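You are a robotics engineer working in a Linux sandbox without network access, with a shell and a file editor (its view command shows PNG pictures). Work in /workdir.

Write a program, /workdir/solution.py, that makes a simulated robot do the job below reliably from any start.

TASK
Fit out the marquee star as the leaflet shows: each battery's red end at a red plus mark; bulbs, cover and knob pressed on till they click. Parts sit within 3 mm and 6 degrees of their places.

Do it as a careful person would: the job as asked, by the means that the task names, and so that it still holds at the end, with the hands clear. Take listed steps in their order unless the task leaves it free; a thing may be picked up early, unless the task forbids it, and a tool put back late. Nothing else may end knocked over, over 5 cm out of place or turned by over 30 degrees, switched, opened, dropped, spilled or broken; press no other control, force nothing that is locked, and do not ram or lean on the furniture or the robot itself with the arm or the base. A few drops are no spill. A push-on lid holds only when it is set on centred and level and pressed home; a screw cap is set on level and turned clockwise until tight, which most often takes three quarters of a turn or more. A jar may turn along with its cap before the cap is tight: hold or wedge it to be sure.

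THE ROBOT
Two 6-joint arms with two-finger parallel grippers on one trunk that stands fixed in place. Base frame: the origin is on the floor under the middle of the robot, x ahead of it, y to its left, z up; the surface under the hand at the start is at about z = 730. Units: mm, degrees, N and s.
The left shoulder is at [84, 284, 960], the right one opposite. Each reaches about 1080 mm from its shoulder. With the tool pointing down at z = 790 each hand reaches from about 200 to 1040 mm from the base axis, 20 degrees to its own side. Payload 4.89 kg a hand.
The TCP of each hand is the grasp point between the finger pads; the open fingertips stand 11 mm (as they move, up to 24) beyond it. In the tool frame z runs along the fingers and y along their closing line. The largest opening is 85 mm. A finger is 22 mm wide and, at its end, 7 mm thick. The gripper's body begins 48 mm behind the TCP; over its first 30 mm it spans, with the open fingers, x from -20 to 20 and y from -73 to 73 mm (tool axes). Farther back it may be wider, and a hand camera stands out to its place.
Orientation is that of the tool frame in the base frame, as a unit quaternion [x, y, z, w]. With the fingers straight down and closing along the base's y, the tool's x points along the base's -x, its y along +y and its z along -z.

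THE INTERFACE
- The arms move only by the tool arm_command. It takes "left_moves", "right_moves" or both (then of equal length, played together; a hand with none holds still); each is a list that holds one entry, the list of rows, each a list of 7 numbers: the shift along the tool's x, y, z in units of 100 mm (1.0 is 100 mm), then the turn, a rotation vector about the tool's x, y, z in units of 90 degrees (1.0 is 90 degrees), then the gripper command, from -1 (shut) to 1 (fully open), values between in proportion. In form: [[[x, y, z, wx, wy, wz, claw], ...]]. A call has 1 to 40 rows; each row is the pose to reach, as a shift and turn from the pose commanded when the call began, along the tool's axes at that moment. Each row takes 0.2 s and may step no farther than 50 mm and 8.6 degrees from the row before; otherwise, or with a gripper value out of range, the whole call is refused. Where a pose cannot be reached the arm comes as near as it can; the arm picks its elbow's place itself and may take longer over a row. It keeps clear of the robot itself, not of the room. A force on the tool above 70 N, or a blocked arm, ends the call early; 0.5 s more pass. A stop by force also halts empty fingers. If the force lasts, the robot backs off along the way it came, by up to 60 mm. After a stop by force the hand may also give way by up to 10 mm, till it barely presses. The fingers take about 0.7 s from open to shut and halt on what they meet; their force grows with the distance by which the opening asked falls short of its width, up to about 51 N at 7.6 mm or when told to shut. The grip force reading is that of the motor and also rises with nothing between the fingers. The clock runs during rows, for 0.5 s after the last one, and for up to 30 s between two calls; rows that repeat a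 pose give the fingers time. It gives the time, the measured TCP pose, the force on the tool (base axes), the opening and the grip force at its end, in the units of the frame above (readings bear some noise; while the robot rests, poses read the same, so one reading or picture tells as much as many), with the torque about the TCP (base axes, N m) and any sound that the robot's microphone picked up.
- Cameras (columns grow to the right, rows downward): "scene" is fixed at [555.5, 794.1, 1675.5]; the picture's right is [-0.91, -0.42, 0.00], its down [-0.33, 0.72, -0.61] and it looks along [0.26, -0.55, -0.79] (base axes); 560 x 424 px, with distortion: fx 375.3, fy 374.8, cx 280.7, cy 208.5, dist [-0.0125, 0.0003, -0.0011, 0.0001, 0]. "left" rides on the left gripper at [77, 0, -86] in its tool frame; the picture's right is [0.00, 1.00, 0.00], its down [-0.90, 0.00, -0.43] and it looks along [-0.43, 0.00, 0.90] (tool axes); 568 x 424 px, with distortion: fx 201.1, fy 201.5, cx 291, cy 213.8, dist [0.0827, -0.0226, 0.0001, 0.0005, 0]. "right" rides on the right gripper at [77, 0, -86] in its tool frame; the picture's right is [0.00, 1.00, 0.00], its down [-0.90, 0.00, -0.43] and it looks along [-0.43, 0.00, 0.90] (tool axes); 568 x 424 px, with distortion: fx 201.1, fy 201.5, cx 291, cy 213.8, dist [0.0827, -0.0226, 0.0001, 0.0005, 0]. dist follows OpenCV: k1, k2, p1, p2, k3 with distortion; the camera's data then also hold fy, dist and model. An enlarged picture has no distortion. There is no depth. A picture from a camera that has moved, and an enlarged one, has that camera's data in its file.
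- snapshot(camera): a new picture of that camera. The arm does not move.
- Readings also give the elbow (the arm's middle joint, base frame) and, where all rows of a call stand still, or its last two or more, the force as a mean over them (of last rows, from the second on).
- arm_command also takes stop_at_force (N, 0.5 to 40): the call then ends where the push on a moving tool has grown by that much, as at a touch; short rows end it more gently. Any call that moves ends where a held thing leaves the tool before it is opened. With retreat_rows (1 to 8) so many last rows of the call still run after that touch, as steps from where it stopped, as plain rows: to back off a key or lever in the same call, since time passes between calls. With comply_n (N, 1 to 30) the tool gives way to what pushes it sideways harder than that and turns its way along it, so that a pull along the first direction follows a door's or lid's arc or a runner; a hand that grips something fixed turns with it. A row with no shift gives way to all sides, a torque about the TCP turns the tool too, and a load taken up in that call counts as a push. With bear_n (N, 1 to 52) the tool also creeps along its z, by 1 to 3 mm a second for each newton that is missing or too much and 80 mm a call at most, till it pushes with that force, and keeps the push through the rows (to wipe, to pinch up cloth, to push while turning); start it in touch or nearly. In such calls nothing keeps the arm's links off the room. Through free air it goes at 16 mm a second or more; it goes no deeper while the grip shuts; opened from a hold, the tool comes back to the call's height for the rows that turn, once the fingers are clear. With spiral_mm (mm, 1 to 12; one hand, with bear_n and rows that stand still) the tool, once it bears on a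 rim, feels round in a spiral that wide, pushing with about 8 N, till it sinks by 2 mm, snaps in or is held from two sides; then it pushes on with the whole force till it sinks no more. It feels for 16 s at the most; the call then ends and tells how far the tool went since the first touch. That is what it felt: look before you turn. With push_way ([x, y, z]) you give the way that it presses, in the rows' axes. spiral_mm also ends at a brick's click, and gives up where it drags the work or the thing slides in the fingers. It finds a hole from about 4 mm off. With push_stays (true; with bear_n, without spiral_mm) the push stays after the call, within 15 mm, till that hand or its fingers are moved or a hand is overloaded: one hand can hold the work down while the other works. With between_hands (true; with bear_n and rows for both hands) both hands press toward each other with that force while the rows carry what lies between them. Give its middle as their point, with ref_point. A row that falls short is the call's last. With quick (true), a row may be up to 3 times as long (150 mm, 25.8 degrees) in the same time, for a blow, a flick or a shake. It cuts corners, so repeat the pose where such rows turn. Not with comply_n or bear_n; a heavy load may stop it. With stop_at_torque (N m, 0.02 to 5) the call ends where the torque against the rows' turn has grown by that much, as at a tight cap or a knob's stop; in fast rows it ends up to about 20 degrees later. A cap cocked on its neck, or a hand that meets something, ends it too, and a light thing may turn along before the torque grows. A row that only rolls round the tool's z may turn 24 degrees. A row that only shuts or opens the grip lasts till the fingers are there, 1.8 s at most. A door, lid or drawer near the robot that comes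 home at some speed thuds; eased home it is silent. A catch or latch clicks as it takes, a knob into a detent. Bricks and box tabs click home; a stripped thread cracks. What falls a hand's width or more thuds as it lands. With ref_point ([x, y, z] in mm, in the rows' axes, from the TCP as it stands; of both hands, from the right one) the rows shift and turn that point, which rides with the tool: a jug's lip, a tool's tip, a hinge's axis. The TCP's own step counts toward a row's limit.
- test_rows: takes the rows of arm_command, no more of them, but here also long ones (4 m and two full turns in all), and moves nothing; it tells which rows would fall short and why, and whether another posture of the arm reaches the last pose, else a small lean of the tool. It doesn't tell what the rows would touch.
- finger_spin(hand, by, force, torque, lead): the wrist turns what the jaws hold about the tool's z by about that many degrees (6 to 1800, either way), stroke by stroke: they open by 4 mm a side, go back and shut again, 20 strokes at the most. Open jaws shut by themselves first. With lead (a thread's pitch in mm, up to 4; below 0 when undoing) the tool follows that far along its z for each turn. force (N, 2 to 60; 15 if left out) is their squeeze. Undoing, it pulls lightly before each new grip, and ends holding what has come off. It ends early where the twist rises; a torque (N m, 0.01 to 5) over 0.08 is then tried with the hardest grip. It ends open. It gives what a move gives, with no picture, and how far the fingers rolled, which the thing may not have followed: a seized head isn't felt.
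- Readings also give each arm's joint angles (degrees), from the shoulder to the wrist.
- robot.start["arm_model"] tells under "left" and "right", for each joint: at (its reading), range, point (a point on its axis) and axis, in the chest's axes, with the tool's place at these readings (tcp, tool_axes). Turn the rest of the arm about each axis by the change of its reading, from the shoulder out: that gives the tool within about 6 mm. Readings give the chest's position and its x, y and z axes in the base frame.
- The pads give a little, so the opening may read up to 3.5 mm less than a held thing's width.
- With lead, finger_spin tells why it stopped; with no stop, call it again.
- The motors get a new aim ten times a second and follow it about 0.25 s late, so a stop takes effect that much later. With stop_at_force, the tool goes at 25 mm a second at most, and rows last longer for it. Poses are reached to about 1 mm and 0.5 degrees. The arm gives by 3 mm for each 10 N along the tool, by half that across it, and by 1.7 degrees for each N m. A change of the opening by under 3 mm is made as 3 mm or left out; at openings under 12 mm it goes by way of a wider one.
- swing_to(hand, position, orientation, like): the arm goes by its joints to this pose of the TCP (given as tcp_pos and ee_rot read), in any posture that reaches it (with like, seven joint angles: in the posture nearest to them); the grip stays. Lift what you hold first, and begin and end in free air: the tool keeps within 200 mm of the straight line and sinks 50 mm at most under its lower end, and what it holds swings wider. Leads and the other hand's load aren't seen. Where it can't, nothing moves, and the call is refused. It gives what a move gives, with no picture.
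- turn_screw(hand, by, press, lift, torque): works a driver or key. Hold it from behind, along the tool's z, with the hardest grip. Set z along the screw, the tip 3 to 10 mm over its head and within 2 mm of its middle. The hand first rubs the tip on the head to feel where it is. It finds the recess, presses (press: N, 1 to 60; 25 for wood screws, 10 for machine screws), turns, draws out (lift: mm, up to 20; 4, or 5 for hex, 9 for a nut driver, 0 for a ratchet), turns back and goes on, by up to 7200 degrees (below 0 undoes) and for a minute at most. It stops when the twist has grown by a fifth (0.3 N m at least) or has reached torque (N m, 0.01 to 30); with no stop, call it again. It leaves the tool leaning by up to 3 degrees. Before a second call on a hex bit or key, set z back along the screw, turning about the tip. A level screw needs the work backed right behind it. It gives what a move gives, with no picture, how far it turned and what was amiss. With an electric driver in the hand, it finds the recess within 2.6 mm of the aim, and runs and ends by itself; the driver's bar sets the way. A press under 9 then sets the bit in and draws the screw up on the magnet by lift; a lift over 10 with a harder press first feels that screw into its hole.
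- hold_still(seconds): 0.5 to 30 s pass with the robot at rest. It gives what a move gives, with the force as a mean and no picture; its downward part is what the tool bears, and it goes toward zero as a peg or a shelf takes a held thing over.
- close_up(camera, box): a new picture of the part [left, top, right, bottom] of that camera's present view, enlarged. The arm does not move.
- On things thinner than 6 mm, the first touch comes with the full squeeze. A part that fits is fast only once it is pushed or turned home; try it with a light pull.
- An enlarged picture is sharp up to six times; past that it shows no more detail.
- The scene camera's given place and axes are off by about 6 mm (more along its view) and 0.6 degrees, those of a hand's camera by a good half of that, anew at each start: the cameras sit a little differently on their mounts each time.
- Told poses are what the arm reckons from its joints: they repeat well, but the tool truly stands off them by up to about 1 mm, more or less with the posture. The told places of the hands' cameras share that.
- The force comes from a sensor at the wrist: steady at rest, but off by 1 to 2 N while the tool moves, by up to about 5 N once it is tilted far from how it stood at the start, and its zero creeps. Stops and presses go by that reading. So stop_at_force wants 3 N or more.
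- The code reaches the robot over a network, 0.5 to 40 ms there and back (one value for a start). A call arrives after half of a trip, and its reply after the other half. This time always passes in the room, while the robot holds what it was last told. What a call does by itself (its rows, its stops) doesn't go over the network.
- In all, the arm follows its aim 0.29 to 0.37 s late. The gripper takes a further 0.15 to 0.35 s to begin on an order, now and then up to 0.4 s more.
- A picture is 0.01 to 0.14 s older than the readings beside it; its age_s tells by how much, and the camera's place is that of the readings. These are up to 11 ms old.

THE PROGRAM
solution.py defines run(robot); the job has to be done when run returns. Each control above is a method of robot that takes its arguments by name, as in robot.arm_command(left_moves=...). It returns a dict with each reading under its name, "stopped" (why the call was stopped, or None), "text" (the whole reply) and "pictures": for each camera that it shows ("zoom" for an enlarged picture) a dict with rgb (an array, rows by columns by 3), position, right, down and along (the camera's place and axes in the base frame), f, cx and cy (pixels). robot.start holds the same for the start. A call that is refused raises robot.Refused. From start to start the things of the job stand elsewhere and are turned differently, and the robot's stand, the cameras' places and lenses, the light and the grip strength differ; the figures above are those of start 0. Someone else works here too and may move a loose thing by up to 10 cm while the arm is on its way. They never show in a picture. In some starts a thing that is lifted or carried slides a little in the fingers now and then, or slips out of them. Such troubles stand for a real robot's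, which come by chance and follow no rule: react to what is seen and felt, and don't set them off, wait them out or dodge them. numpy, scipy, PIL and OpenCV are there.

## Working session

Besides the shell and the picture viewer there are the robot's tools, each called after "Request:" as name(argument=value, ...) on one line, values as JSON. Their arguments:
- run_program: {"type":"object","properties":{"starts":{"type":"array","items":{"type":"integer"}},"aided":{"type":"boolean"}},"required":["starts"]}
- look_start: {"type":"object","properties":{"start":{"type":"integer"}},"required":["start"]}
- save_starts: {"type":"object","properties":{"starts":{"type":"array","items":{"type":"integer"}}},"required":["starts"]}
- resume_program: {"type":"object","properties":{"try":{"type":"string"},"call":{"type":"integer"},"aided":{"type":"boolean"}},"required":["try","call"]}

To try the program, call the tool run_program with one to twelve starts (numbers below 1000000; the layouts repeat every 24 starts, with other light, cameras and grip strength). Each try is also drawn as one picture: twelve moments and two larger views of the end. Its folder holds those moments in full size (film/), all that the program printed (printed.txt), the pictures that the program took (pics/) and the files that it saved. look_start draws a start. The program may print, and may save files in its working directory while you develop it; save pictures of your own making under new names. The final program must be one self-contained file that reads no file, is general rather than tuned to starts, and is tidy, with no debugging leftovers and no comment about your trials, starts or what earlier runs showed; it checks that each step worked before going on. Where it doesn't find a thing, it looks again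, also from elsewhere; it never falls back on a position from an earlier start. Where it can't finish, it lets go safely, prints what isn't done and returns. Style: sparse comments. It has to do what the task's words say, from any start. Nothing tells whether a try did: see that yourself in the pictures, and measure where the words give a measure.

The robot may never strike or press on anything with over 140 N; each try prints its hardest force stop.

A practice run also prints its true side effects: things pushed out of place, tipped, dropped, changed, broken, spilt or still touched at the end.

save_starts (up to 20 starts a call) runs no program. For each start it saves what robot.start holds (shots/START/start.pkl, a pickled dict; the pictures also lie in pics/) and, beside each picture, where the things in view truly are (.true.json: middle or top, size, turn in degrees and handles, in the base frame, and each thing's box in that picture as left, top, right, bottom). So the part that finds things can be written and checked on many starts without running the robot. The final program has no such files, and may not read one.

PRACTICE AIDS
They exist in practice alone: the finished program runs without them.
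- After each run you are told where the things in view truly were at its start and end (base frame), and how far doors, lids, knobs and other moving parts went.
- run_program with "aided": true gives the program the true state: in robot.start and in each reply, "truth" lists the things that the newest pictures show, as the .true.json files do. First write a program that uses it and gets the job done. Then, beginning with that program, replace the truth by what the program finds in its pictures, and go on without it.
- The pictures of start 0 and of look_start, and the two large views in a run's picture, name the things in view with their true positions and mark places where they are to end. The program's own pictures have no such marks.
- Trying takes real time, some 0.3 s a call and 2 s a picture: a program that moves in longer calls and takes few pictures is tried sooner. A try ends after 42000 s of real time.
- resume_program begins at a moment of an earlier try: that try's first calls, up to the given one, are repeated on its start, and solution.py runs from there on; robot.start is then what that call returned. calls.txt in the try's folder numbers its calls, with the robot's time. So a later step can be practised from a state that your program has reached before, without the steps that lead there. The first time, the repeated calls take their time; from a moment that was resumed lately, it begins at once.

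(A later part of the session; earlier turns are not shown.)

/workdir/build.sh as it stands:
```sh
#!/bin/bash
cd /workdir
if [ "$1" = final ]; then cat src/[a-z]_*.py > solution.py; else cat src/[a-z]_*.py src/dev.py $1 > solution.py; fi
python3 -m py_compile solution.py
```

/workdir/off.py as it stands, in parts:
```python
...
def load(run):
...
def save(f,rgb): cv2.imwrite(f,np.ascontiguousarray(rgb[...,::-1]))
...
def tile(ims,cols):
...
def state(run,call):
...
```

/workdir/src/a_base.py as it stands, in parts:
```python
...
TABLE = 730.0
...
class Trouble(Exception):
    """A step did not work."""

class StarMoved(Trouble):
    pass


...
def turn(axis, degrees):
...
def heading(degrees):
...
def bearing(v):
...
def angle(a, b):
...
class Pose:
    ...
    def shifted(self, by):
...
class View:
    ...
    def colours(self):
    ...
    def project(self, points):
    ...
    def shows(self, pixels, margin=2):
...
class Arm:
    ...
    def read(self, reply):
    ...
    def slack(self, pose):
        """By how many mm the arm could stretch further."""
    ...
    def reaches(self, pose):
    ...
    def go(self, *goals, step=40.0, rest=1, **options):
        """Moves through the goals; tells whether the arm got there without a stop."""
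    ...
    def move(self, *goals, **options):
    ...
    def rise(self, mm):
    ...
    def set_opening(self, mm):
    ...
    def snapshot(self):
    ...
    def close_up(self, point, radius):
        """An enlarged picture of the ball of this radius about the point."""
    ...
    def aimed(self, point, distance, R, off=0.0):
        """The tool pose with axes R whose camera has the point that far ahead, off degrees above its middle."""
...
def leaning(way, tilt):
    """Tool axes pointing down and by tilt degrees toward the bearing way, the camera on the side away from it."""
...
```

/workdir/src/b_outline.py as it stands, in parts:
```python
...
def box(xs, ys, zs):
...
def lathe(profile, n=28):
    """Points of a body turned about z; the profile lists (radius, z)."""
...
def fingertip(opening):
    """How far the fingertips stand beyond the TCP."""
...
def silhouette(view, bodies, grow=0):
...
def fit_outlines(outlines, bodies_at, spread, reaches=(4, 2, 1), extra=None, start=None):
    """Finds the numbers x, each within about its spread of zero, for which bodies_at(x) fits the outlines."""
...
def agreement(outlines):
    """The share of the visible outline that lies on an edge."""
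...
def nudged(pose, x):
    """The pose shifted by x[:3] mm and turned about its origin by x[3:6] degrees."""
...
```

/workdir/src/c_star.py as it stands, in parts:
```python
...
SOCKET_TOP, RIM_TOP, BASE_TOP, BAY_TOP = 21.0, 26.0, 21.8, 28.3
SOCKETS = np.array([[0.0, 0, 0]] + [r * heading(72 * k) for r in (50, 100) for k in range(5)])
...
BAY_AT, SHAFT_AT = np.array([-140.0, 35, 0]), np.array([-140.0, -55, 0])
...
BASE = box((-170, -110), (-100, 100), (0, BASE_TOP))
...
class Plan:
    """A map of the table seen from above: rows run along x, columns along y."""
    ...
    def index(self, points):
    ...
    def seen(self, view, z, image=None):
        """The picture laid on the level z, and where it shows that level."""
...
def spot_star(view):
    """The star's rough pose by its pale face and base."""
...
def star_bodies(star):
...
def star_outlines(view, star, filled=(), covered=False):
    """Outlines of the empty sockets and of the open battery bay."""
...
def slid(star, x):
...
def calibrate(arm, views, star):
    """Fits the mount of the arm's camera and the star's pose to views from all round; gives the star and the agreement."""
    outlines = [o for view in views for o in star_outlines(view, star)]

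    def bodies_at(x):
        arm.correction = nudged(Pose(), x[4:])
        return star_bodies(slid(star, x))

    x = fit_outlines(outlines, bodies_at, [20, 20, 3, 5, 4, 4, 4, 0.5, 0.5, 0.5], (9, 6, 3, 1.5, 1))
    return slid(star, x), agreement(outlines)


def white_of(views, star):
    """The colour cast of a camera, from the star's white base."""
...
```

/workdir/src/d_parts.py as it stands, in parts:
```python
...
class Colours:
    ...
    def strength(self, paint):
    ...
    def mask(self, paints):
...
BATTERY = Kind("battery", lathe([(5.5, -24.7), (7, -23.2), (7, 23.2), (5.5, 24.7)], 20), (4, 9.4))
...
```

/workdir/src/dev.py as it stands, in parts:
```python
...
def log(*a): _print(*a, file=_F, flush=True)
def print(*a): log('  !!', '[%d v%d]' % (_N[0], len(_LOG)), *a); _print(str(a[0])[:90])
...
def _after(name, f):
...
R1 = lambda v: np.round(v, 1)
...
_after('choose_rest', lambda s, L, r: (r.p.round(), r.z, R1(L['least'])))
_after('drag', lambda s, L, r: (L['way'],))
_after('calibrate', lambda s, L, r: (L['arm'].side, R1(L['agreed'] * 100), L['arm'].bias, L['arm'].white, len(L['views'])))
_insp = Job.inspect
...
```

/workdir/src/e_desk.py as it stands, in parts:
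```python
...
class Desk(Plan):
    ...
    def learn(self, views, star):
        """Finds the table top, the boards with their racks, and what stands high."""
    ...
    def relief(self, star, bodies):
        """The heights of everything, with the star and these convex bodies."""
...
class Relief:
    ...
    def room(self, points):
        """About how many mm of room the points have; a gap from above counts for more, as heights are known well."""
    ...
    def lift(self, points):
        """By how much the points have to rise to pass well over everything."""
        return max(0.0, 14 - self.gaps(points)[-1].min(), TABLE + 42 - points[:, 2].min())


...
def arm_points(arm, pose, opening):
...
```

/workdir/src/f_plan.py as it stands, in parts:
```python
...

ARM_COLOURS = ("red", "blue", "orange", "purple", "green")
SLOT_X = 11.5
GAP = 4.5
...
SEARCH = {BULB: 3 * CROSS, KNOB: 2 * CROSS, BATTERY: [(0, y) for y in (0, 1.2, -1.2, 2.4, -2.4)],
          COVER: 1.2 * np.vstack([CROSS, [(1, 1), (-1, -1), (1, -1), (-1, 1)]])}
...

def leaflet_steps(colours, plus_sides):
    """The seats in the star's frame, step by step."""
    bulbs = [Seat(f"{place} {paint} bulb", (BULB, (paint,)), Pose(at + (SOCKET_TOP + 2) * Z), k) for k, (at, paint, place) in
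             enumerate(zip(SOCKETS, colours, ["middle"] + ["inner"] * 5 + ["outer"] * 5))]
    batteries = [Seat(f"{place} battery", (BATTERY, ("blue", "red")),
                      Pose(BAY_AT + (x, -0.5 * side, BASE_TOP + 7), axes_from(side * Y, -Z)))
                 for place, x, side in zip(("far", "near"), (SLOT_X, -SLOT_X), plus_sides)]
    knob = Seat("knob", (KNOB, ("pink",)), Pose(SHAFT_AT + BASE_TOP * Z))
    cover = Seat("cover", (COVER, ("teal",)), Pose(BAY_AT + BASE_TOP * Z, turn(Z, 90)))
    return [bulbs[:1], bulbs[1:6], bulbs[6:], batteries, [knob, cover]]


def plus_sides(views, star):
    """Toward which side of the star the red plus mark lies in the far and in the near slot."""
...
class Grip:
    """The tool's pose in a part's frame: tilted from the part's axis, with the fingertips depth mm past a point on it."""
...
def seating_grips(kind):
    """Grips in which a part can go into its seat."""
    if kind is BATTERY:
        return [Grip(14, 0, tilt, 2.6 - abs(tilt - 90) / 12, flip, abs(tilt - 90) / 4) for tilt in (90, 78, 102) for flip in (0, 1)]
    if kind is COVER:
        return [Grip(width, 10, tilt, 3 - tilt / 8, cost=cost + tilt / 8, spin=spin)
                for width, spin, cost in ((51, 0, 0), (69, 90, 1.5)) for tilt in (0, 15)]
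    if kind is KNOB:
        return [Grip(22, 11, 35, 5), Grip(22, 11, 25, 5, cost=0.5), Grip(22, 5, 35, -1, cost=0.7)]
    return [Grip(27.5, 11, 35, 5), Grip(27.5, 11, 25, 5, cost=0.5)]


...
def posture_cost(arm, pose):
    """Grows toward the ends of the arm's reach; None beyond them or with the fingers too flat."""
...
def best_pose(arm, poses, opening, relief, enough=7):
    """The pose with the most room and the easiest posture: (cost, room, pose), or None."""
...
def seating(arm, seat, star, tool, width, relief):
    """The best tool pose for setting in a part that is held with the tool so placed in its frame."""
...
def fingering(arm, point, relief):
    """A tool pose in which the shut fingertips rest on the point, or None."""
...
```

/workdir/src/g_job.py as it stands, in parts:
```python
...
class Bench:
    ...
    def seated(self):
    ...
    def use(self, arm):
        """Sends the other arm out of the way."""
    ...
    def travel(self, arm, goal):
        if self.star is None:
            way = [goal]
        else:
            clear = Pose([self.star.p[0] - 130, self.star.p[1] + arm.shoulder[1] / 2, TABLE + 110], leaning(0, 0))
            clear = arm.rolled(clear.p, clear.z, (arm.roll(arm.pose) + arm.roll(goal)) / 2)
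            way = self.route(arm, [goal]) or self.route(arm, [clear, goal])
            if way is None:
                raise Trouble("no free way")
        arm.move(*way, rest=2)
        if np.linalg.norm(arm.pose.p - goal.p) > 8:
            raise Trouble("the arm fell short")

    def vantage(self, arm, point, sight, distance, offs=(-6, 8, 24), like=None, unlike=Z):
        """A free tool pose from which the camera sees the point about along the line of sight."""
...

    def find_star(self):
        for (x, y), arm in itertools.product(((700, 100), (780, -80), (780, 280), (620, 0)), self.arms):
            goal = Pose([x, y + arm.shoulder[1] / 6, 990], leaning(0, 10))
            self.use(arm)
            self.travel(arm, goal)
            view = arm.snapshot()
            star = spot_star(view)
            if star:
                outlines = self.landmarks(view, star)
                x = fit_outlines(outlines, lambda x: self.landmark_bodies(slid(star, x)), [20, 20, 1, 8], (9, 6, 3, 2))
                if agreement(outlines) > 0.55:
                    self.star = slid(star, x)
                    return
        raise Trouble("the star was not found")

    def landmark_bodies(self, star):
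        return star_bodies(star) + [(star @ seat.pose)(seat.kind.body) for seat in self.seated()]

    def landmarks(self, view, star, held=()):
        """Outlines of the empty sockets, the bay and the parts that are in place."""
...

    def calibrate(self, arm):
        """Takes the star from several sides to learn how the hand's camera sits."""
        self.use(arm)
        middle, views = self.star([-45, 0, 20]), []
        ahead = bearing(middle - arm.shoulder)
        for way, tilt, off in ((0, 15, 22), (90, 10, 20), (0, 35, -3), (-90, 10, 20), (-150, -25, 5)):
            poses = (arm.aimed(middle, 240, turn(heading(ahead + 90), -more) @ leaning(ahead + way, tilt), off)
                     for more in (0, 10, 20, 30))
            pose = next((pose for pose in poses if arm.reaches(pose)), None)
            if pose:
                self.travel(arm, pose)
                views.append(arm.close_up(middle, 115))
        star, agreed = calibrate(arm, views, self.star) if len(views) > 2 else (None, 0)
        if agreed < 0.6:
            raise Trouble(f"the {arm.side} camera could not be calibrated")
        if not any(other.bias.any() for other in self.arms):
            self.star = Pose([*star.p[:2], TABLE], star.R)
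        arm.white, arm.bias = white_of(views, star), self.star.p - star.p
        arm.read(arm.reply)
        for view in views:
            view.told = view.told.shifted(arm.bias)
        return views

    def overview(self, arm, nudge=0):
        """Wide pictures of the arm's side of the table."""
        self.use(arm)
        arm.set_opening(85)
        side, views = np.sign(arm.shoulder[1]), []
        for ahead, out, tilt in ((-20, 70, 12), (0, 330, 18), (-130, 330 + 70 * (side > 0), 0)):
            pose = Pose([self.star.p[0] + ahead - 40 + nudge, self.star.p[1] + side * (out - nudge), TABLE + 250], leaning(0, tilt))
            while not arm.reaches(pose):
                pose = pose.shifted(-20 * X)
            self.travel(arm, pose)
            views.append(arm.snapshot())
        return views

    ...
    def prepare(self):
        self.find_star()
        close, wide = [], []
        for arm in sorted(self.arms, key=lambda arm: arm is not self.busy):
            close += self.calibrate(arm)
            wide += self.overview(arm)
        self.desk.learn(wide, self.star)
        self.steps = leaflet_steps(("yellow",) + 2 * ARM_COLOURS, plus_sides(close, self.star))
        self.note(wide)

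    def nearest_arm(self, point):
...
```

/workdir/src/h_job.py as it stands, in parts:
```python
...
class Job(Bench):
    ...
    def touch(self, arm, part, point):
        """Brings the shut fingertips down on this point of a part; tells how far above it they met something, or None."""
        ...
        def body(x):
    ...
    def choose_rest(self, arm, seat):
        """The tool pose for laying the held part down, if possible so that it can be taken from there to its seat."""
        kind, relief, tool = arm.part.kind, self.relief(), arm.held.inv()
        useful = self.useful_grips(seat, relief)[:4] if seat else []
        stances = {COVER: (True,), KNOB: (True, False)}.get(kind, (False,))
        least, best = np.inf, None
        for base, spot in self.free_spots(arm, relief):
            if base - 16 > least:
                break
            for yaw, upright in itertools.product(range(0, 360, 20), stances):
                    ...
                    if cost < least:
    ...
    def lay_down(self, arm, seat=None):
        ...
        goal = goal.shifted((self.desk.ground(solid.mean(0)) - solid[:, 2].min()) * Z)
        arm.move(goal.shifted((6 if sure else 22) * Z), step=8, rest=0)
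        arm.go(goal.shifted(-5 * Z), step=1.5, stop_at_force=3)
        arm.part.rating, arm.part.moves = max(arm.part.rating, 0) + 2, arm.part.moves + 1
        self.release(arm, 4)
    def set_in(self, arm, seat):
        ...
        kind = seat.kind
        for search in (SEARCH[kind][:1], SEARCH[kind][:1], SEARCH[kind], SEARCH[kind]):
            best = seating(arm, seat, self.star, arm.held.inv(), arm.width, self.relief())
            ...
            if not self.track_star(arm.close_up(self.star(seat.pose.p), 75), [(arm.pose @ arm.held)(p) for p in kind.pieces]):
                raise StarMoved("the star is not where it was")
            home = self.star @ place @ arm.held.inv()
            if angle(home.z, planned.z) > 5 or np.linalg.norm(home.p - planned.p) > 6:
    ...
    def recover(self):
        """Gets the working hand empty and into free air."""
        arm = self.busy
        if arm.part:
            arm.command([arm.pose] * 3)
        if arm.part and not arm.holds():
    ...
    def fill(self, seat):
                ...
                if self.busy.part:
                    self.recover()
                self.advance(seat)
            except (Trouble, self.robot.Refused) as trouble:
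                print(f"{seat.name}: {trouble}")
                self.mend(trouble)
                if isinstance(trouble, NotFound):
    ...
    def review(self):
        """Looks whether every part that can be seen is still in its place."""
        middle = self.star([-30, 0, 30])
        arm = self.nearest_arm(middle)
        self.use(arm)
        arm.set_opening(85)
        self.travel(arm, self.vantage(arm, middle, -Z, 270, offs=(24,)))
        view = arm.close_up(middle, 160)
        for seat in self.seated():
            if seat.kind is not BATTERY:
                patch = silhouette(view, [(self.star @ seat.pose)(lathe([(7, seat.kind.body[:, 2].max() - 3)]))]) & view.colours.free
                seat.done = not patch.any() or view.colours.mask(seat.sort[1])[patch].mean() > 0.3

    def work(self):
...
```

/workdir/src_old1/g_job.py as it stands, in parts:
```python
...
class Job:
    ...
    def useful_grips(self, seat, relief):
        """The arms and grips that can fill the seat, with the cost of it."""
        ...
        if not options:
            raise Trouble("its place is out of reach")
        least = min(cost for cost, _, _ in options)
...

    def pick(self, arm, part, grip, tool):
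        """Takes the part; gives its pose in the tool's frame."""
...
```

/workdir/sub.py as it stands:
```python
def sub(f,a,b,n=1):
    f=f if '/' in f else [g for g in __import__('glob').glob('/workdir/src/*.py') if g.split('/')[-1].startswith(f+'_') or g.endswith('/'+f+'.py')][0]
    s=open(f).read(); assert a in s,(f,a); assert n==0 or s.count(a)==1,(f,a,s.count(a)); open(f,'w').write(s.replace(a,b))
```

View /tmp/a.png

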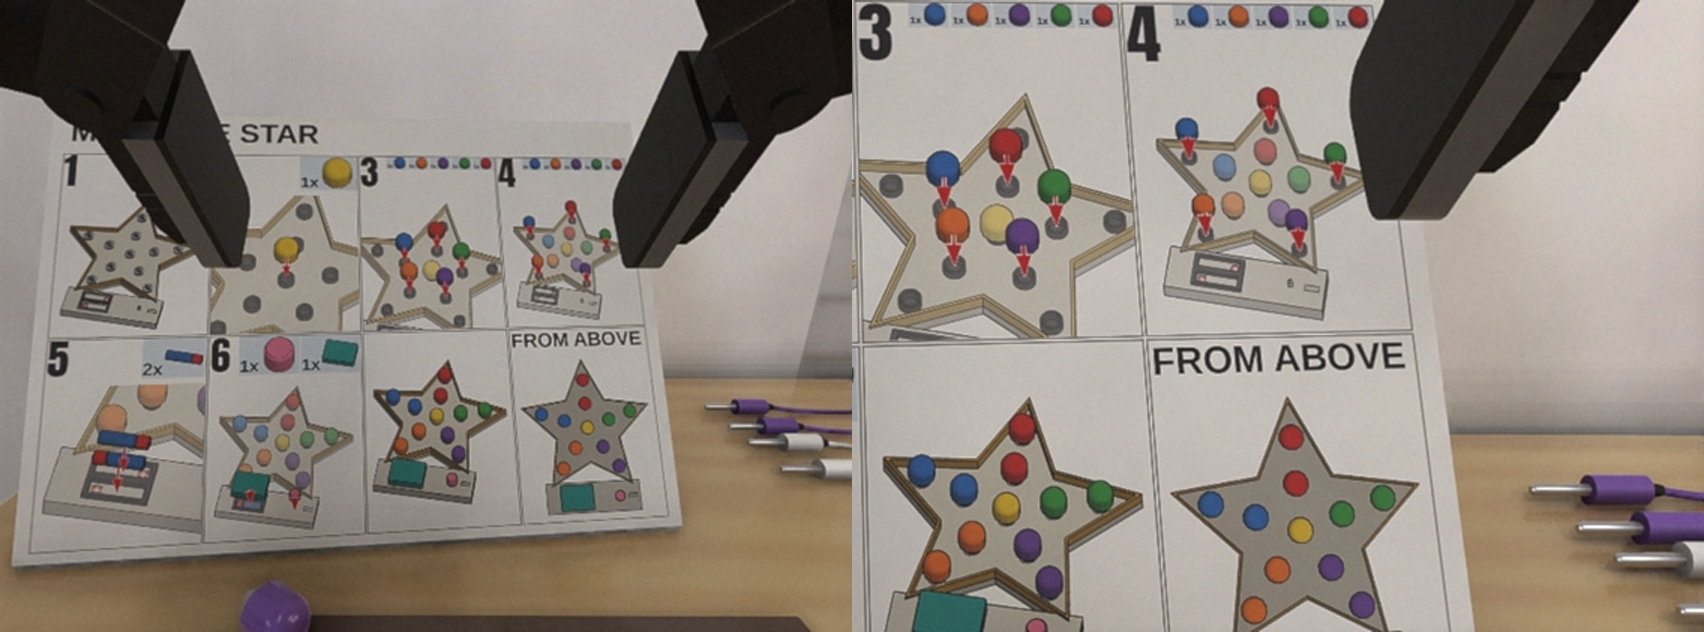

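```bash
cd /workdir && cat > t1.py <<'E'
from off import *
import re
L=open('runs/019_start8/log.txt').read()
c=int(re.search(r'== outer red bulb \[call (\d+)',L)[1])
job=state('019_start8',c); job.desk.fixed[:]=0; job.desk.clutter[:]=0; job.parts=[]
seat=[s for s in job.seats if s.name=='outer red bulb'][0]
s0=job.star
for y in (0,100):
  for x in (910,935,960,985,1010):
    job.star=Pose([x,y,730],s0.R); r=job.relief(); out=[]
    for g in [Grip(27.5,11,35,5),Grip(27.5,11,45,5,1),Grip(27.5,12,55,5,1),Grip(27.5,13,65,5,1)]:
        b=seating(job.arms[0],seat,job.star,g.tool,27.5,r); out.append(b and (round(b[1],1),round(job.arms[0].slack(b[2]))))
    f=fingering(job.arms[0],job.star([100,0,50]),r)
    print(x,y,out,f and f.z)
E
./py t1.py
```

```text
910 0 [(np.float64(1.8), 18), (np.float64(-0.6), 37), (np.float64(0.4), 29), None] [ 0.61 -0.35 -0.71]
935 0 [None, None, None, None] [ 0.61 -0.35 -0.71]
960 0 [None, None, None, None] None
985 0 [None, None, None, None] None
1010 0 [None, None, None, None] None
910 100 [(np.float64(1.8), 50), (np.float64(-0.6), 59), (np.float64(0.4), 23), (np.float64(2.2), 20)] [ 0.5  -0.29 -0.82]
935 100 [(np.float64(1.8), 31), (np.float64(-0.6), 47), (np.float64(-4.5), 31), None] [ 0.61 -0.35 -0.71]
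960 100 [None, (np.float64(-0.6), 22), None, None] [ 0.61 -0.35 -0.71]
985 100 [None, None, None, None] None
1010 100 [None, None, None, None] None
```

```bash
cd /workdir && cat > t1.py <<'E'
from off import *
for run in ('019_start0','019_start3','019_start4','019_start8','017_start3'):
    vs,_=load(run)
    for side in ('left','right'):
        idx=[i for i,d in enumerate(vs.ds[:20]) if d['tag']=='calibrate' and d['side']==side]
        if not idx: continue
        views=[vs[i] for i in idx]; arm=views[0].arm; arm.correction=Pose()
        for v in views: v.arm=arm
        star=Pose(*views[0].d['star'])
        outs=[star_outlines(v,star) for v in views]
        def bodies_at(x):
            arm.correction = nudged(Pose(), x[4:]); return star_bodies(slid(star, x))
        x = fit_outlines(sum(outs,[]), bodies_at, [20, 20, 3, 5, 4, 4, 4, 0.5, 0.5, 0.5], (9, 6, 3, 1.5, 1))
        st=slid(star,x)
        def redness(x,y):
            spots = st(box((x - 3, x + 3), (y - 3, y + 3), (BASE_TOP,)) + BAY_AT)
            pixels = [(view, view.project(spots).round().astype(int)) for view in views]
            return sum(view.colours.strength("red")[uv[:, 1], uv[:, 0]].mean() for view, uv in pixels if view.shows(uv).all())
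        print(run,side,x,np.array([agreement(o) for o in outs]),np.array([redness(a,b) for a in (11.5,-11.5) for b in (19,-19)]))
E
./py t1.py; grep -h "calibrate v" runs/019*/log.txt; grep -h -B1 -A8 "^  drag" runs/019_start8/log.txt | cut -c1-180 | head -40
```

```text
019_start0 left [-0.51  1.99  1.27 -0.08  1.48 -1.71 -0.4  -0.3  -0.01 -0.02] [0.88 0.91 0.93 0.87 0.92] [-1.13  2.88  2.31 -1.21]
019_start0 right [-1.23 -0.15 -1.34  0.06 -2.91 -1.31 -0.83 -0.15  0.18 -0.01] [0.88 0.85 0.82 0.87 0.9 ] [-1.42  2.1   1.79 -1.46]
019_start3 left [-3.21  1.42  7.33  0.84 -0.65  0.25 -6.36 -0.21  0.48 -0.74] [0.87 0.92 0.1  0.04 0.05] [-0.87  0.77  0.21 -0.69]
019_start4 left [ 0.79 -3.49  1.5  -0.32 -3.53  1.52 -0.69 -0.14 -0.14  0.37] [0.86 0.91 0.93 0.89 0.92] [-1.18  2.73  2.14 -1.25]
019_start4 right [ 1.2  -0.89 -0.44  0.02  4.43 -4.33 -5.54 -0.48  0.06  0.36] [0.9  0.86 0.92 0.87 0.9 ] [-1.51  2.24  2.15 -1.56]
019_start8 left [ 0.28 -0.82 -0.05  0.13 -2.09  1.91 -6.07  0.15 -0.12  0.31] [0.86 0.87 0.84 0.86 0.91] [-1.15  2.66  2.04 -1.22]
019_start8 right [ 1.53 -3.33  0.29 -0.46 -1.45  0.74  3.01 -0.1  -0.32  0.4 ] [0.9  0.88 0.94 0.89 0.9 ] [-1.44  2.69  2.97 -1.5 ]
017_start3 left [-2.63  0.14  1.41 -0.09 -0.63 -3.99 -1.9  -0.38  0.04  0.04] [0.86 0.91 0.93 0.86 0.92] [-1.16  2.92  2.19 -0.93]
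017_start3 right [ 0.72 -0.46 -0.72  0.06  2.15 -0.62 -3.32  0.17  0.11  0.05] [0.9  0.87 0.94 0.88 0.91] [-1.41  2.32  2.38 -1.48]
  calibrate v6 left 90.1 [0.   0.   0.41] [1.02 1.   0.98] 5
  calibrate v14 right 86.9 [1.23 0.16 1.33] [1.04 1.   0.96] 5
  calibrate v6 left 38.6 [0. 0. 0.] [1. 1. 1.] 5
  calibrate v6 left 90.0 [0.  0.  0.3] [0.99 1.   1.01] 5
  calibrate v14 right 89.1 [-1.2   0.89  0.45] [0.97 1.01 1.03] 5
  calibrate v7 right 90.2 [ 0.    0.   -1.14] [1.02 1.   0.98] 5
  calibrate v15 left 87.0 [-0.29  0.82  0.05] [1.01 1.   0.99] 5
    [88] bear 4 h 0.0 F[0.3 1.  2.3] 
  drag v29 [-0.26  0.97  0.  ]
  choose_pick v31 [929. 316. 753.] [-0.81 -0.39 -0.43] ('left', False, array([ 0.39,  0.19, -0.9 ]), np.float64(-3.0), np.float64(7.0))
    [97] pick [ 0.5 -0.  -0.1] F[ 0.7  1.5 -0.4] 
  pick v32 [-0.3 -0.4 -0.1] 100.0 28.0
  choose_rest v32 [811. 231. 774.] [-0. -0. -1.] -10.8
  check_hold v33 [-0.2 -0.1  0.3  0.  -0.2  0. ] 97.8 28.0
    [103] lay_down [-0.3 -0.3  0.6] F[-0.3  0.4  0.5] 
  choose_pick v35 [811. 235. 753.] [0.16 0.99 0.02] ('left', True, array([-0.13, -0.8 , -0.59]), np.float64(-7.4), np.float64(7.2))
    [113] pick [-0.1 -0.4 -0.2] F[-1.6 -1.3 -1.2] 
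--
    [313] bear 4 h 0.0 F[4.1 1.2 3.7] 
  drag v77 [0.26 0.97 0.  ]
  choose_pick v80 [1041.  198.  744.] [ 0.86 -0.52 -0.02] ('left', False, array([ 0.39, -0.43, -0.81]), np.float64(2.4), np.float64(3.0))
    [325] pick [ 0.2 -0.  -0.2] F[ 0.5  0.1 -0.9] 
  pick v81 [ 0.1 -0.2 -0.1] 95.3 28.0
  choose_rest v81 [809. 220. 770.] [ 0.1   0.56 -0.82] -10.2
  check_hold v82 [ 0.2 -0.1  0.  -0.  -0.3 -0. ] 93.3 28.0
    [331] lay_down [-0.2 -0.1  0.3] F[0.6 0.8 0.4] 
  choose_pick v84 [813. 236. 753.] [0.17 0.98 0.01] ('left', True, array([-0.14, -0.8 , -0.58]), np.float64(-6.9), np.float64(6.6))
    [341] pick [-0.9  0.1 -0.6] F[-2.2 -2.3 -1.2] 
```

```bash
cd /workdir && cat > /tmp/e.py <<'E'
from sub import sub
sub('a','''class StarMoved(Trouble):
    pass
''','''class OutOfReach(Trouble):
    pass
''')
sub('c','''    """Fits the mount of the arm's camera and the star's pose to views from all round; gives the star and the agreement."""
    outlines = [o for view in views for o in star_outlines(view, star)]
''','''    """Fits the mount of the arm's camera and the star's pose to views from all round; gives the star, or None."""
    groups = [star_outlines(view, star) for view in views]
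''')
sub('c','''    x = fit_outlines(outlines, bodies_at, [20, 20, 3, 5, 4, 4, 4, 0.5, 0.5, 0.5], (9, 6, 3, 1.5, 1))
    return slid(star, x), agreement(outlines)
''','''    x = fit_outlines(sum(groups, []), bodies_at, [20, 20, 3, 5, 4, 4, 4, 0.5, 0.5, 0.5], (9, 6, 3, 1.5, 1))
    if len(groups) > 2 and min(map(agreement, groups)) > 0.6:
        return slid(star, x)
    arm.correction = Pose()
''')
sub('e','TABLE + 42 - points[:, 2].min())','TABLE + 57 - points[:, 2].min())')
sub('g','''        arm.move(*way, rest=2)
        if np''','''        if len(way) > 1 and goal.p[2] < TABLE + 90 and way[-2].p[2] > goal.p[2] + 6:
            arm.move(*way[:-1], rest=0)
            arm.move(goal, step=5, stop_at_force=12)
        else:
            arm.move(*way, rest=2)
        if np''')
a=open('src/g_job.py').read()
i=a.index('    def find_star(self):'); j=a.index('    def landmark_bodies')
a=a[:i]+'''    def sight_star(self, view):
        """Looks for the star anywhere in a wide picture; tells whether it was found."""
        star = spot_star(view)
        if star is None:
            return False
        outlines = self.landmarks(view, star)
        x = fit_outlines(outlines, lambda x: self.landmark_bodies(slid(star, x)), [20, 20, 1, 8], (9, 6, 3, 2))
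        if agreement(outlines) > 0.55:
            self.star = slid(star, x)
        return agreement(outlines) > 0.55

    def find_star(self):
        if self.star:
            arm, middle = self.busy, self.star([-20, 0, 20])
            self.travel(arm, self.vantage(arm, middle, -Z, 230, offs=(16, 24)))
            if self.sight_star(arm.snapshot()):
                return
        for (x, y), arm in itertools.product(((700, 100), (780, -80), (780, 280), (620, 0)), self.arms):
            self.use(arm)
            self.travel(arm, Pose([x, y + arm.shoulder[1] / 6, 990], leaning(0, 10)))
            if self.sight_star(arm.snapshot()):
                return
        raise Trouble("the star was not found")

'''+a[j:]
i=a.index('    def calibrate(self, arm):'); j=a.index('    def overview')
a=a[:i]+'''    def circle_star(self, arm):
        """Close views of the star from several sides."""
        self.use(arm)
        middle, views = self.star([-45, 0, 20]), []
        ahead = bearing(middle - arm.shoulder)
        for way, tilt, off in ((0, 15, 22), (90, 10, 20), (0, 35, -3), (-90, 10, 20), (-150, -25, 5)):
            poses = (arm.aimed(middle, 240, turn(heading(ahead + 90), -more) @ leaning(ahead + way, tilt), off)
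                     for more in (0, 10, 20, 30))
            pose = next((pose for pose in poses if arm.reaches(pose)), None)
            if pose:
                self.travel(arm, pose)
                views.append(arm.close_up(middle, 115))
        return views

    def calibrate(self, arm, first):
        """Learns how the hand's camera sits, and how the arm's readings differ from those of the first one."""
        for _ in range(4):
            views = self.circle_star(arm)
            star = calibrate(arm, views, self.star)
            if star:
                break
            self.find_star()
        else:
            raise Trouble(f"the {arm.side} camera could not be calibrated")
        arm.white = white_of(views, star)
        self.steps = leaflet_steps(plus_sides(views, star))
        if first or np.linalg.norm(self.star.p - star.p) > 5:
            self.star = Pose([*star.p[:2], TABLE], star.R)
        arm.bias = self.star.p - star.p
        arm.read(arm.reply)

'''+a[j:]
open('src/g_job.py','w').write(a)
sub('g','''        close, wide = [], []
        for arm in sorted(self.arms, key=lambda arm: arm is not self.busy):
            close += self.calibrate(arm)
            wide += self.overview(arm)
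        self.desk.learn(wide, self.star)
        self.steps = leaflet_steps(("yellow",) + 2 * ARM_COLOURS, plus_sides(close, self.star))
''','''        wide = []
        for arm in sorted(self.arms, key=lambda arm: arm is not self.busy):
            self.calibrate(arm, first=not wide)
            wide += self.overview(arm)
        self.desk.learn(wide, self.star)
''')
sub('f','''ARM_COLOURS = ("red", "blue", "orange", "purple", "green")
''','''# As on the leaflet: the middle, then each ring anticlockwise from the tip opposite the base.
BULB_PAINTS = ("yellow",) + 2 * ("red", "blue", "orange", "purple", "green")
''')
sub('f','def leaflet_steps(colours, plus_sides):','def leaflet_steps(plus_sides):')
sub('f','zip(SOCKETS, colours,','zip(SOCKETS, BULB_PAINTS,')
sub('f','''    return [Grip(27.5, 11, 35, 5), Grip(27.5, 11, 25, 5, cost=0.5)]
''','''    return [Grip(27.5, 11, 35, 5), Grip(27.5, 11, 25, 5, cost=0.5)]
''')
sub('h','raise Trouble("its place is out of reach")','raise OutOfReach("its place is out of reach")')
sub('h','''                raise StarMoved("the star is not where it was")
''','''                self.find_star()
                continue
''')
sub('h','for search in (SEARCH[kind][:1], SEARCH[kind][:1], SEARCH[kind], SEARCH[kind]):','for search in 2 * [SEARCH[kind][:1]] + 3 * [SEARCH[kind]]:')
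sub('h','''            self.recover()
            if isinstance(trouble, StarMoved):
                self.find_star()
''','''            self.recover()
            self.find_star()
            if isinstance(trouble, OutOfReach):
                self.draw_star()
''')
sub('h','''    def pick(self, arm, part, grip, tool):''','''    def draw_star(self):
        """Hooks the shut fingertips behind the base and draws a star that was pushed back a little nearer."""
        way = -30 * self.star.x
        if self.desk.top[self.desk.index(self.star(BASE) + 2 * way)].all():
            arm = self.nearest_arm(self.star.p)
            self.use(arm)
            if self.touch(arm, None, self.star([-95, 0, 12])) is None:
                arm.go(arm.pose.shifted(1.15 * way), step=3, stop_at_force=30)
                arm.go(arm.pose.shifted(-0.15 * way), step=3)
            arm.rise(50)
            self.find_star()

    def pick(self, arm, part, grip, tool):''')
sub('h','''        arm.move(goal.shifted((6 if sure else 22) * Z), step=8, rest=0)
        arm.go(goal.shifted(-5 * Z), step=1.5, stop_at_force=3)
''','''        if not sure or arm.go(goal.shifted(6 * Z), step=5, rest=0, stop_at_force=5):
            arm.go(goal.shifted(-5 * Z), step=1.5, stop_at_force=3)
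''')
sub('h','''        useful = self.useful_grips(seat, relief)[:4] if seat else []
''','''        useful = self.useful_grips(seat, relief)[:4] if seat else []
''')
sub('h','''        self.travel(arm, self.vantage(arm, middle, -Z, 270, offs=(24,)))
        view = arm.close_up(middle, 160)
        for seat in self.seated():
            if seat.kind is not BATTERY:
                patch = silhouette(view, [(self.star @ seat.pose)(lathe([(7, seat.kind.body[:, 2].max() - 3)]))]) & view.colours.free
                seat.done = not patch.any() or view.colours.mask(seat.sort[1])[patch].mean() > 0.3
''','''        self.find_star()
        middle = self.star([-20, 0, 30])
        self.travel(arm, self.vantage(arm, middle, -Z, 300, offs=(16,)))
        view = arm.close_up(middle, 170)
        for seat in self.seated():
            if seat.kind is not BATTERY:
                patch = silhouette(view, [(self.star @ seat.pose)(lathe([(7, seat.kind.body[:, 2].max() - 3)]))]) & view.colours.free
                seat.done = not patch.any() or view.colours.mask(seat.sort[1])[patch].mean() > 0.3
''')
sub('h','''        middle = self.star([-30, 0, 30])
        arm = self.nearest_arm(middle)
        self.use(arm)
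        arm.set_opening(85)
''','''        arm = self.busy
        arm.set_opening(85)
''')
sub('dev',"R1(L['agreed'] * 100), L['arm'].bias","L['_'], L['arm'].bias")
sub('dev',"_after('drag',","_after('sight_star', lambda s, L, r: (r, R1(L['x']), R1(agreement(L['outlines']) * 100), s.star.p, bearing(s.star.x)))\n_after('drag',")
E
PYTHONPATH=. python3 /tmp/e.py && cat > exp/pull.py <<'E'

def work(self):
    self.busy.set_opening(85)
    self.find_star()
    s = self.star
    self.desk.top[:] = True
    arm = self.nearest_arm(s.p); self.use(arm)
    # push the star back by its base, then draw it again
    self.touch(arm, None, s([-180, 0, 12]))
    arm.go(arm.pose.shifted(75 * s.x), step=3, stop_at_force=30); log(arm.reply['left_wrist_force'], arm.reply['right_wrist_force'])
    arm.go(arm.pose.shifted(-5 * s.x)); arm.rise(60)
    self.find_star()
    log(self.star.p - s.p)
    self.draw_star()
    log(self.star.p - s.p)
    self.review(); log([x.name for x in self.seats if not x.done])
Job.work = work
E
./build.sh exp/pull.py; grep "==" runs/019_start0/log.txt | tail -9;  grep "==" runs/019_start4/log.txt | tail -9
```

```text
== outer red bulb [call 235, view 61]
== outer blue bulb [call 275, view 70]
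== outer orange bulb [call 301, view 75]
== outer purple bulb [call 341, view 84]
== outer green bulb [call 385, view 95]
== far battery [call 424, view 104]
== near battery [call 448, view 109]
== knob [call 472, view 114]
== cover [call 500, view 120]
== outer red bulb [call 294, view 81]
== outer blue bulb [call 335, view 90]
== outer orange bulb [call 381, view 101]
== outer purple bulb [call 421, view 110]
== outer green bulb [call 463, view 119]
== far battery [call 489, view 124]
== near battery [call 513, view 129]
== knob [call 537, view 134]
== cover [call 569, view 141]
```

```bash
cd /workdir && sed -i 's/75 \* s.x/97 * s.x/' exp/pull.py && ./build.sh exp/pull.py && echo "019_start0 235" > resume.txt
```

```text
(no output)
```

Request:
resume_program(try="019_start0", call=235)

```text
start 0: the program ran to its end; ended at 502 s after 20 calls; force stops 0; side effects: none; picture: runs/021_start0/film.png
truly, at the start (base frame, mm): marquee star middle [799.0, 100.0, 747.0], turned -90.0 degrees; star battery middle [699.0, -145.0, 750.0], turned -90.0 degrees; star battery middle [699.0, -250.0, 750.0], turned -90.0 degrees; marquee bulb middle [861.0, -367.0, 744.0], turned -36.0 degrees; marquee bulb middle [831.0, 485.0, 753.0], turned -111.0 degrees; marquee bulb middle [785.0, -135.0, 758.0], turned -90.0 degrees; marquee bulb middle [906.0, 545.0, 753.0], turned -37.0 degrees; marquee bulb middle [865.0, -135.0, 758.0], turned -90.0 degrees; marquee bulb middle [740.0, 413.0, 753.0], turned -111.0 degrees; marquee bulb middle [784.0, -265.0, 753.0], turned 46.0 degrees; marquee bulb middle [741.0, 622.0, 744.0], turned 125.0 degrees; marquee bulb middle [979.0, -325.0, 744.0], turned -6.0 degrees; marquee bulb middle [740.0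, 367.0, 753.0], turned 149.0 degrees; marquee bulb middle [884.0, 221.0, 744.0], turned 60.0 degrees; battery cover middle [665.0, 344.0, 748.0], turned 25.0 degrees; dimmer knob middle [627.0, 267.0, 741.0], turned 125.0 degrees
truly, at the end (base frame, mm): marquee star middle [890.0, 103.0, 747.0], turned -89.0 degrees; star battery middle [699.0, -145.0, 750.0], turned -90.0 degrees; star battery middle [699.0, -250.0, 750.0], turned -90.0 degrees; marquee bulb middle [903.0, 103.0, 761.0], turned 92.0 degrees; marquee bulb middle [831.0, 485.0, 753.0], turned -111.0 degrees; marquee bulb middle [919.0, 56.0, 761.0], turned -127.0 degrees; marquee bulb middle [906.0, 545.0, 753.0], turned -37.0 degrees; marquee bulb middle [862.0, 132.0, 761.0], turned -17.0 degrees; marquee bulb middle [740.0, 413.0, 753.0], turned -111.0 degrees; marquee bulb middle [953.0, 104.0, 761.0], turned 92.0 degrees; marquee bulb middle [741.0, 622.0, 744.0], turned 125.0 degrees; marquee bulb middle [863.0, 73.0, 761.0], turned -63.0 degrees; marquee bulb middle [740.0, 367.0, 753.0], turned 149.0 degrees; marquee bulb middle [917.0, 151.0, 761.0], turned 11.0 degrees; battery cover middle [665.0, 344.0, 748.0], turned 25.0 degrees; dimmer knob middle [627.0, 267.0, 741.0], turned 125.0 degrees
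stopped: the fingertips cannot get at it
not done: outer red bulb, outer blue bulb, outer orange bulb, outer purple bulb, outer gre
real 56 cpu 3 views 3
```

```bash
cd /workdir && cut -c1-200 runs/021*/log.txt
```

```text
  sight_star v1 True [ 7.3 -2.1 -1.1  0. ] 71.7 [813.35  99.93 728.93] 0.038301455466158284
    [242] touch [ 0.1  0.2 21.9] F[0.2 0.6 0.3] 
    [244] touch [-0.6  0.2 -6.2] F[0.3 0.4 0.4] 
[-8.3, 0.5, 5.1] [-0.2, 0.5, -0.2]
  sight_star ? KeyError('x')
  sight_star v3 True [-1.5 -4.2 -0.4 -3.1] 80.6 [904.5  101.81 729.57] 0.8991551701943598
[91.15  1.88  0.64]
  !! [252 v3] stopped: the fingertips cannot get at it
  !! [255 v3] not done: outer red bulb, outer blue bulb, outer orange bulb, outer purple bulb, outer green bulb, far battery, near battery, knob, cover
  !! [255 v3] real 56 cpu 3 views 3
```

```bash
cd /workdir && cat > t1.py <<'E'
from off import *
job=state('019_start0',235)
job.star=Pose([904.5,101.8,730],turn(Z,.9)); r=job.relief()
for arm in job.arms:
  for x in (-91,-93,-95):
    best=[]
    for tilt, way in itertools.product((0, 15, 25, 35, 45), range(0, 360, 15)):
        R = leaning(way, tilt)
        pose = Pose(job.star([x,0,12]) - R @ (10 * (tilt > 0), 0, fingertip(0) - 0.4 * (tilt > 0)), R)
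        if posture_cost(arm,pose) is not None: best.append((round(r.room(arm_points(arm,pose,0)),1),tilt,way))
    print(arm.side,x,sorted(best)[::-1][:4])
vs,_=load('021')
v=vs[1]
plan = Plan((450, 1300), (-550, 750), 4)
rgb, valid = plan.seen(v, TABLE + 15)
save('/tmp/a.png',tile([vs[0].rgb,v.rgb,rgb*valid[...,None]],3))
E
./py t1.py
```

```text
left -91 [(np.float64(3.0), 35, 240), (np.float64(3.0), 25, 120), (np.float64(3.0), 25, 105), (np.float64(3.0), 0, 345)]
left -93 [(np.float64(3.0), 45, 345), (np.float64(3.0), 45, 240), (np.float64(3.0), 45, 15), (np.float64(3.0), 45, 0)]
left -95 [(np.float64(3.0), 35, 345), (np.float64(3.0), 35, 330), (np.float64(3.0), 35, 45), (np.float64(3.0), 35, 30)]
right -91 [(np.float64(3.0), 25, 105), (np.float64(1.6), 35, 105), (np.float64(1.6), 35, 90), (np.float64(1.4), 45, 345)]
right -93 [(np.float64(3.0), 45, 345), (np.float64(3.0), 45, 15), (np.float64(3.0), 45, 0), (np.float64(1.4), 45, 60)]
right -95 [(np.float64(3.0), 35, 345), (np.float64(3.0), 35, 330), (np.float64(3.0), 35, 45), (np.float64(3.0), 35, 30)]
```

View /tmp/a.png

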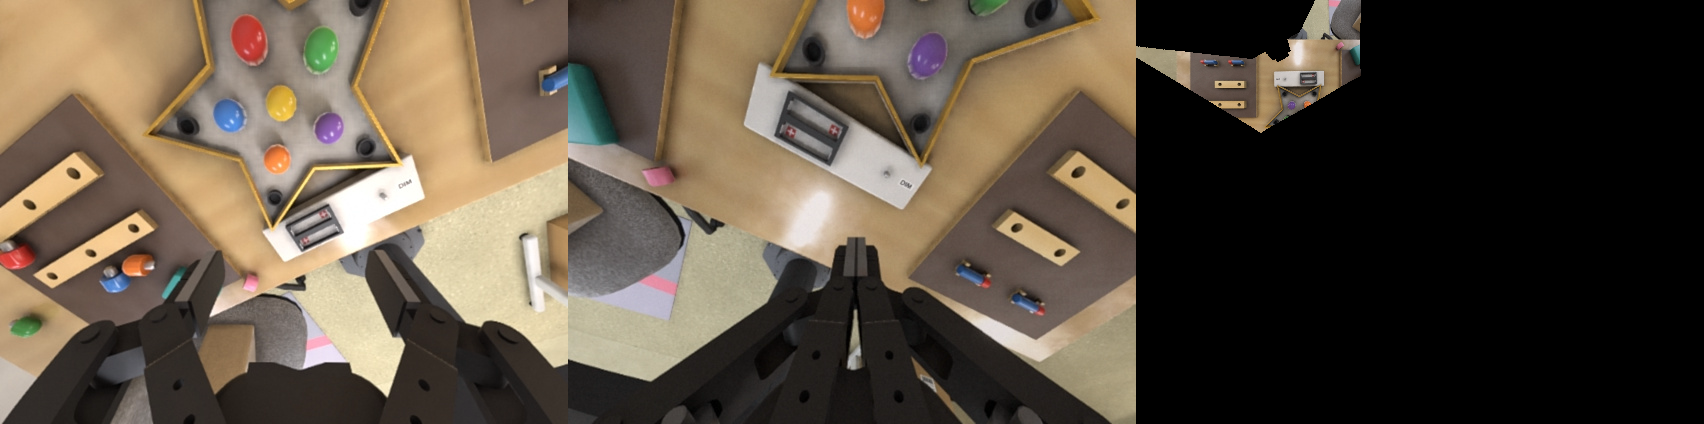

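```bash
cd /workdir && cat > /tmp/e.py <<'E'
from sub import sub
sub('f','''    options = []
    for tilt, way in itertools.product((0, 15, 25, 35, 45), range(0, 360, 15)):
        R = leaning(way, tilt)
        pose = Pose(point - R @ (10 * (tilt > 0), 0, fingertip(0) - 0.4 * (tilt > 0)), R)
        cost = posture_cost(arm, pose)
        if cost is not None:
            options.append((cost + tilt / 30 + angle(pose.y, arm.pose.y) / 100, len(options), pose))
    return next((pose for _, _, pose in sorted(options) if relief.room(arm_points(arm, pose, 0)) > 3), None)
''','''    least, best = np.inf, None
    for tilt, way in itertools.product((0, 15, 25, 35, 45), range(0, 360, 15)):
        R = leaning(way, tilt)
        pose = Pose(point - R @ (10 * (tilt > 0), 0, fingertip(0) - 0.4 * (tilt > 0)), R)
        option = best_pose(arm, [pose], 0, relief, enough=4)
        if option and option[1] > 2:
            cost = option[0] + tilt / 30 + angle(pose.y, arm.pose.y) / 100
            if cost < least:
                least, best = cost, pose
    return best
''')
sub('g','''        if self.star:
            arm, middle = self.busy, self.star([-20, 0, 20])
            self.travel(arm, self.vantage(arm, middle, -Z, 230, offs=(16, 24)))
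            if self.sight_star(arm.snapshot()):
                return
''','''        for ahead in (-20, 60) if self.star else ():
            self.travel(self.busy, self.vantage(self.busy, self.star([ahead, 0, 20]), -Z, 250, offs=(10,)))
            if self.sight_star(self.busy.snapshot()):
                return
''')
sub('h','self.star([-95, 0, 12])','self.star([-94, 0, 12])')
E
PYTHONPATH=. python3 /tmp/e.py && sed -i 's/    self.review(); log.*/    self.review(); log([x.name for x in self.seats if not x.done]); self.fill(self.steps[2][0])/' exp/pull.py && ./build.sh exp/pull.py
```

```text
(no output)
```

Request:
resume_program(try="019_start0", call=235)

```text
start 0: the program ran to its end; ended at 606 s after 76 calls; force stops 0; side effects: none; picture: runs/022_start0/film.png
truly, at the start (base frame, mm): marquee star middle [799.0, 100.0, 747.0], turned -90.0 degrees; star battery middle [699.0, -145.0, 750.0], turned -90.0 degrees; star battery middle [699.0, -250.0, 750.0], turned -90.0 degrees; marquee bulb middle [861.0, -367.0, 744.0], turned -36.0 degrees; marquee bulb middle [831.0, 485.0, 753.0], turned -111.0 degrees; marquee bulb middle [785.0, -135.0, 758.0], turned -90.0 degrees; marquee bulb middle [906.0, 545.0, 753.0], turned -37.0 degrees; marquee bulb middle [865.0, -135.0, 758.0], turned -90.0 degrees; marquee bulb middle [740.0, 413.0, 753.0], turned -111.0 degrees; marquee bulb middle [784.0, -265.0, 753.0], turned 46.0 degrees; marquee bulb middle [741.0, 622.0, 744.0], turned 125.0 degrees; marquee bulb middle [979.0, -325.0, 744.0], turned -6.0 degrees; marquee bulb middle [740.0, 367.0, 753.0], turned 149.0 degrees; marquee bulb middle [884.0, 221.0, 744.0], turned 60.0 degrees; battery cover middle [665.0, 344.0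, 748.0], turned 25.0 degrees; dimmer knob middle [627.0, 267.0, 741.0], turned 125.0 degrees
truly, at the end (base frame, mm): marquee star middle [864.0, 102.0, 747.0], turned -89.0 degrees; star battery middle [699.0, -145.0, 750.0], turned -90.0 degrees; star battery middle [699.0, -250.0, 750.0], turned -90.0 degrees; marquee bulb middle [876.0, 102.0, 761.0], turned 91.0 degrees; marquee bulb middle [976.0, 103.0, 761.0], turned 88.0 degrees; marquee bulb middle [892.0, 54.0, 761.0], turned -128.0 degrees; marquee bulb middle [906.0, 545.0, 753.0], turned -37.0 degrees; marquee bulb middle [835.0, 131.0, 761.0], turned -17.0 degrees; marquee bulb middle [740.0, 413.0, 753.0], turned -111.0 degrees; marquee bulb middle [926.0, 102.0, 761.0], turned 91.0 degrees; marquee bulb middle [741.0, 622.0, 744.0], turned 125.0 degrees; marquee bulb middle [836.0, 72.0, 761.0], turned -64.0 degrees; marquee bulb middle [740.0, 367.0, 753.0], turned 149.0 degrees; marquee bulb middle [891.0, 150.0, 761.0], turned 11.0 degrees; battery cover middle [665.0, 344.0, 748.0], turned 25.0 degrees; dimmer knob middle [627.0, 267.0, 741.0], turned 125.0 degrees
not done: outer blue bulb, outer orange bulb, outer purple bulb, outer green bulb, far bat
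real 191 cpu 11 views 16
```

```bash
cd /workdir && cut -c1-200 runs/022*/log.txt
```

```text
  sight_star v1 True [ 7.3 -2.3 -0.9 -0. ] 72.4 [813.29  99.7  729.13] -0.03244737746832162
    [242] touch [ 0.   0.2 21.5] F[0.2 0.6 0.3] 
    [244] touch [-0.2  0.  -6.2] F[0.2 0.4 0.1] 
[-7.0, 0.7, 3.0] [0.3, 0.9, 0.1]
  sight_star v2 True [ 3.2  0.9 -0.8  1.1] 74.3 [905.16 102.87 729.22] 1.1377633145462982
[91.87  3.16  0.09]
    [251] touch [ 0.1  0.5 21.7] F[-0.2 -0.1  0.6] 
    [253] touch [ 0.3 -0.2 -6.3] F[0.  0.2 0.3] 
  sight_star v3 False [-0.4 -0.3 -0.3  0.6] 30.3 [905.16 102.87 729.22] 1.1377633145462982
  sight_star ? KeyError('x')
  sight_star v5 True [-0.4  2.9 -1.1  0.7] 78.6 [877.56 100.91 728.89] 0.7362922852771236
[64.26  1.21 -0.24]
  sight_star v6 True [ 3.1 -0.9 -0.5  0.7] 78.9 [877.08 101.11 729.52] 0.718555550343203
['outer red bulb', 'outer blue bulb', 'outer orange bulb', 'outer purple bulb', 'outer green bulb', 'far battery', 'near battery', 'knob', 'cover']
== outer red bulb [call 267, view 7]
  choose_pick v9 [827. 487. 752.] [-0.93  0.36  0.01] ('left', False, array([ 0.53, -0.2 , -0.83]), np.float64(-3.1), np.float64(7.0))
    [275] pick [-0.3  0.1  0.1] F[-0.1 -2.   0.3] 
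  pick v10 [0.1 0.1 0.1] 82.3 27.9
  choose_rest v10 [699. 500. 770.] [ 0.1  -0.56 -0.82] -9.6
    [279] lay_down [ 0.2 -0.1 23.9] F[ 0.  -1.2 -0.9] 
  check_hold v11 [-0.2 -0.1 -0.2  0.  -0.3  0. ] 83.9 27.9
    [281] lay_down [0.5 0.3 6.3] F[-0.1 -1.  -0.7] 
    [282] lay_down [ 0.1  0.4 -0.2] F[-0.1 -0.9 -0.7] 
  choose_pick v13 [700. 492. 753.] [-0.18  0.98  0.01] ('left', True, array([ 0.16, -0.89, -0.43]), np.float64(-5.8), np.float64(5.5))
    [289] t=562 pick ['the left forearm leant on something, up to 11 N']
    [290] pick [-0.1  0.3 33.7] F[-0.2 -2.8 -1.7] ['the left forearm leant on something, up to 5 N']
    [293] pick [-0.4  0.2 -0.6] F[ 0.3 -3.1 -1.9] ['the left forearm leant on something, up to 8 N']
  pick v14 [0.4 0.  0.1] 100.0 27.9
  check_hold v15 [-0.1 -0.1  0.4  0.   0.2 -0. ] 87.1 27.9
  track_star v16 [-0.2  0.4 -0.2 -0.1] 75.7 103
    [301] set_in [ 0.4 -0.2  2.6] F[-0.4 -0.2  0.1] 
    [306] touch [-0.  -0.1  2.7] F[ 0.6 -0.8  1.1] 
    [307] bear 24 h 1.1 F[-2.9  0.8 22.1] ['heard: snap']
  !! [311 v16] not done: outer blue bulb, outer orange bulb, outer purple bulb, outer green bulb, far battery, near battery, knob, cover
  !! [311 v16] real 191 cpu 11 views 16
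```

```bash
cd /workdir && grep -c "leant" runs/0*/log.txt; grep -h "leant" runs/019*/log.txt | cut -c1-200 | head; ls runs/022_start0/film; grep -n "^28[89]\|^29[0-3]" runs/022_start0/calls.txt
```

```text
runs/017_start0/log.txt:0
runs/017_start3/log.txt:0
runs/018_start0/log.txt:0
runs/019_start0/log.txt:2
runs/019_start3/log.txt:0
runs/019_start4/log.txt:0
runs/019_start8/log.txt:0
runs/020_start0/log.txt:0
runs/021_start0/log.txt:0
runs/022_start0/log.txt:3
    [257] t=499 pick ['the left forearm leant on something, up to 8 N']
    [260] pick [0.  0.2 0.2] F[ 0.4 -2.7 -2.2] ['the left forearm leant on something, up to 9 N']
00_447s.png
01_471s.png
02_471s.png
03_498s.png
04_498s.png
05_526s.png
06_526s.png
07_556s.png
08_556s.png
09_586s.png
10_586s.png
11_606s.png
288:288 557.7 s close_up
289:289 562.4 s arm_command
290:290 563.7 s arm_command
291:291 563.7 s close_up
292:292 564.9 s arm_command
293:293 567.2 s arm_command
```

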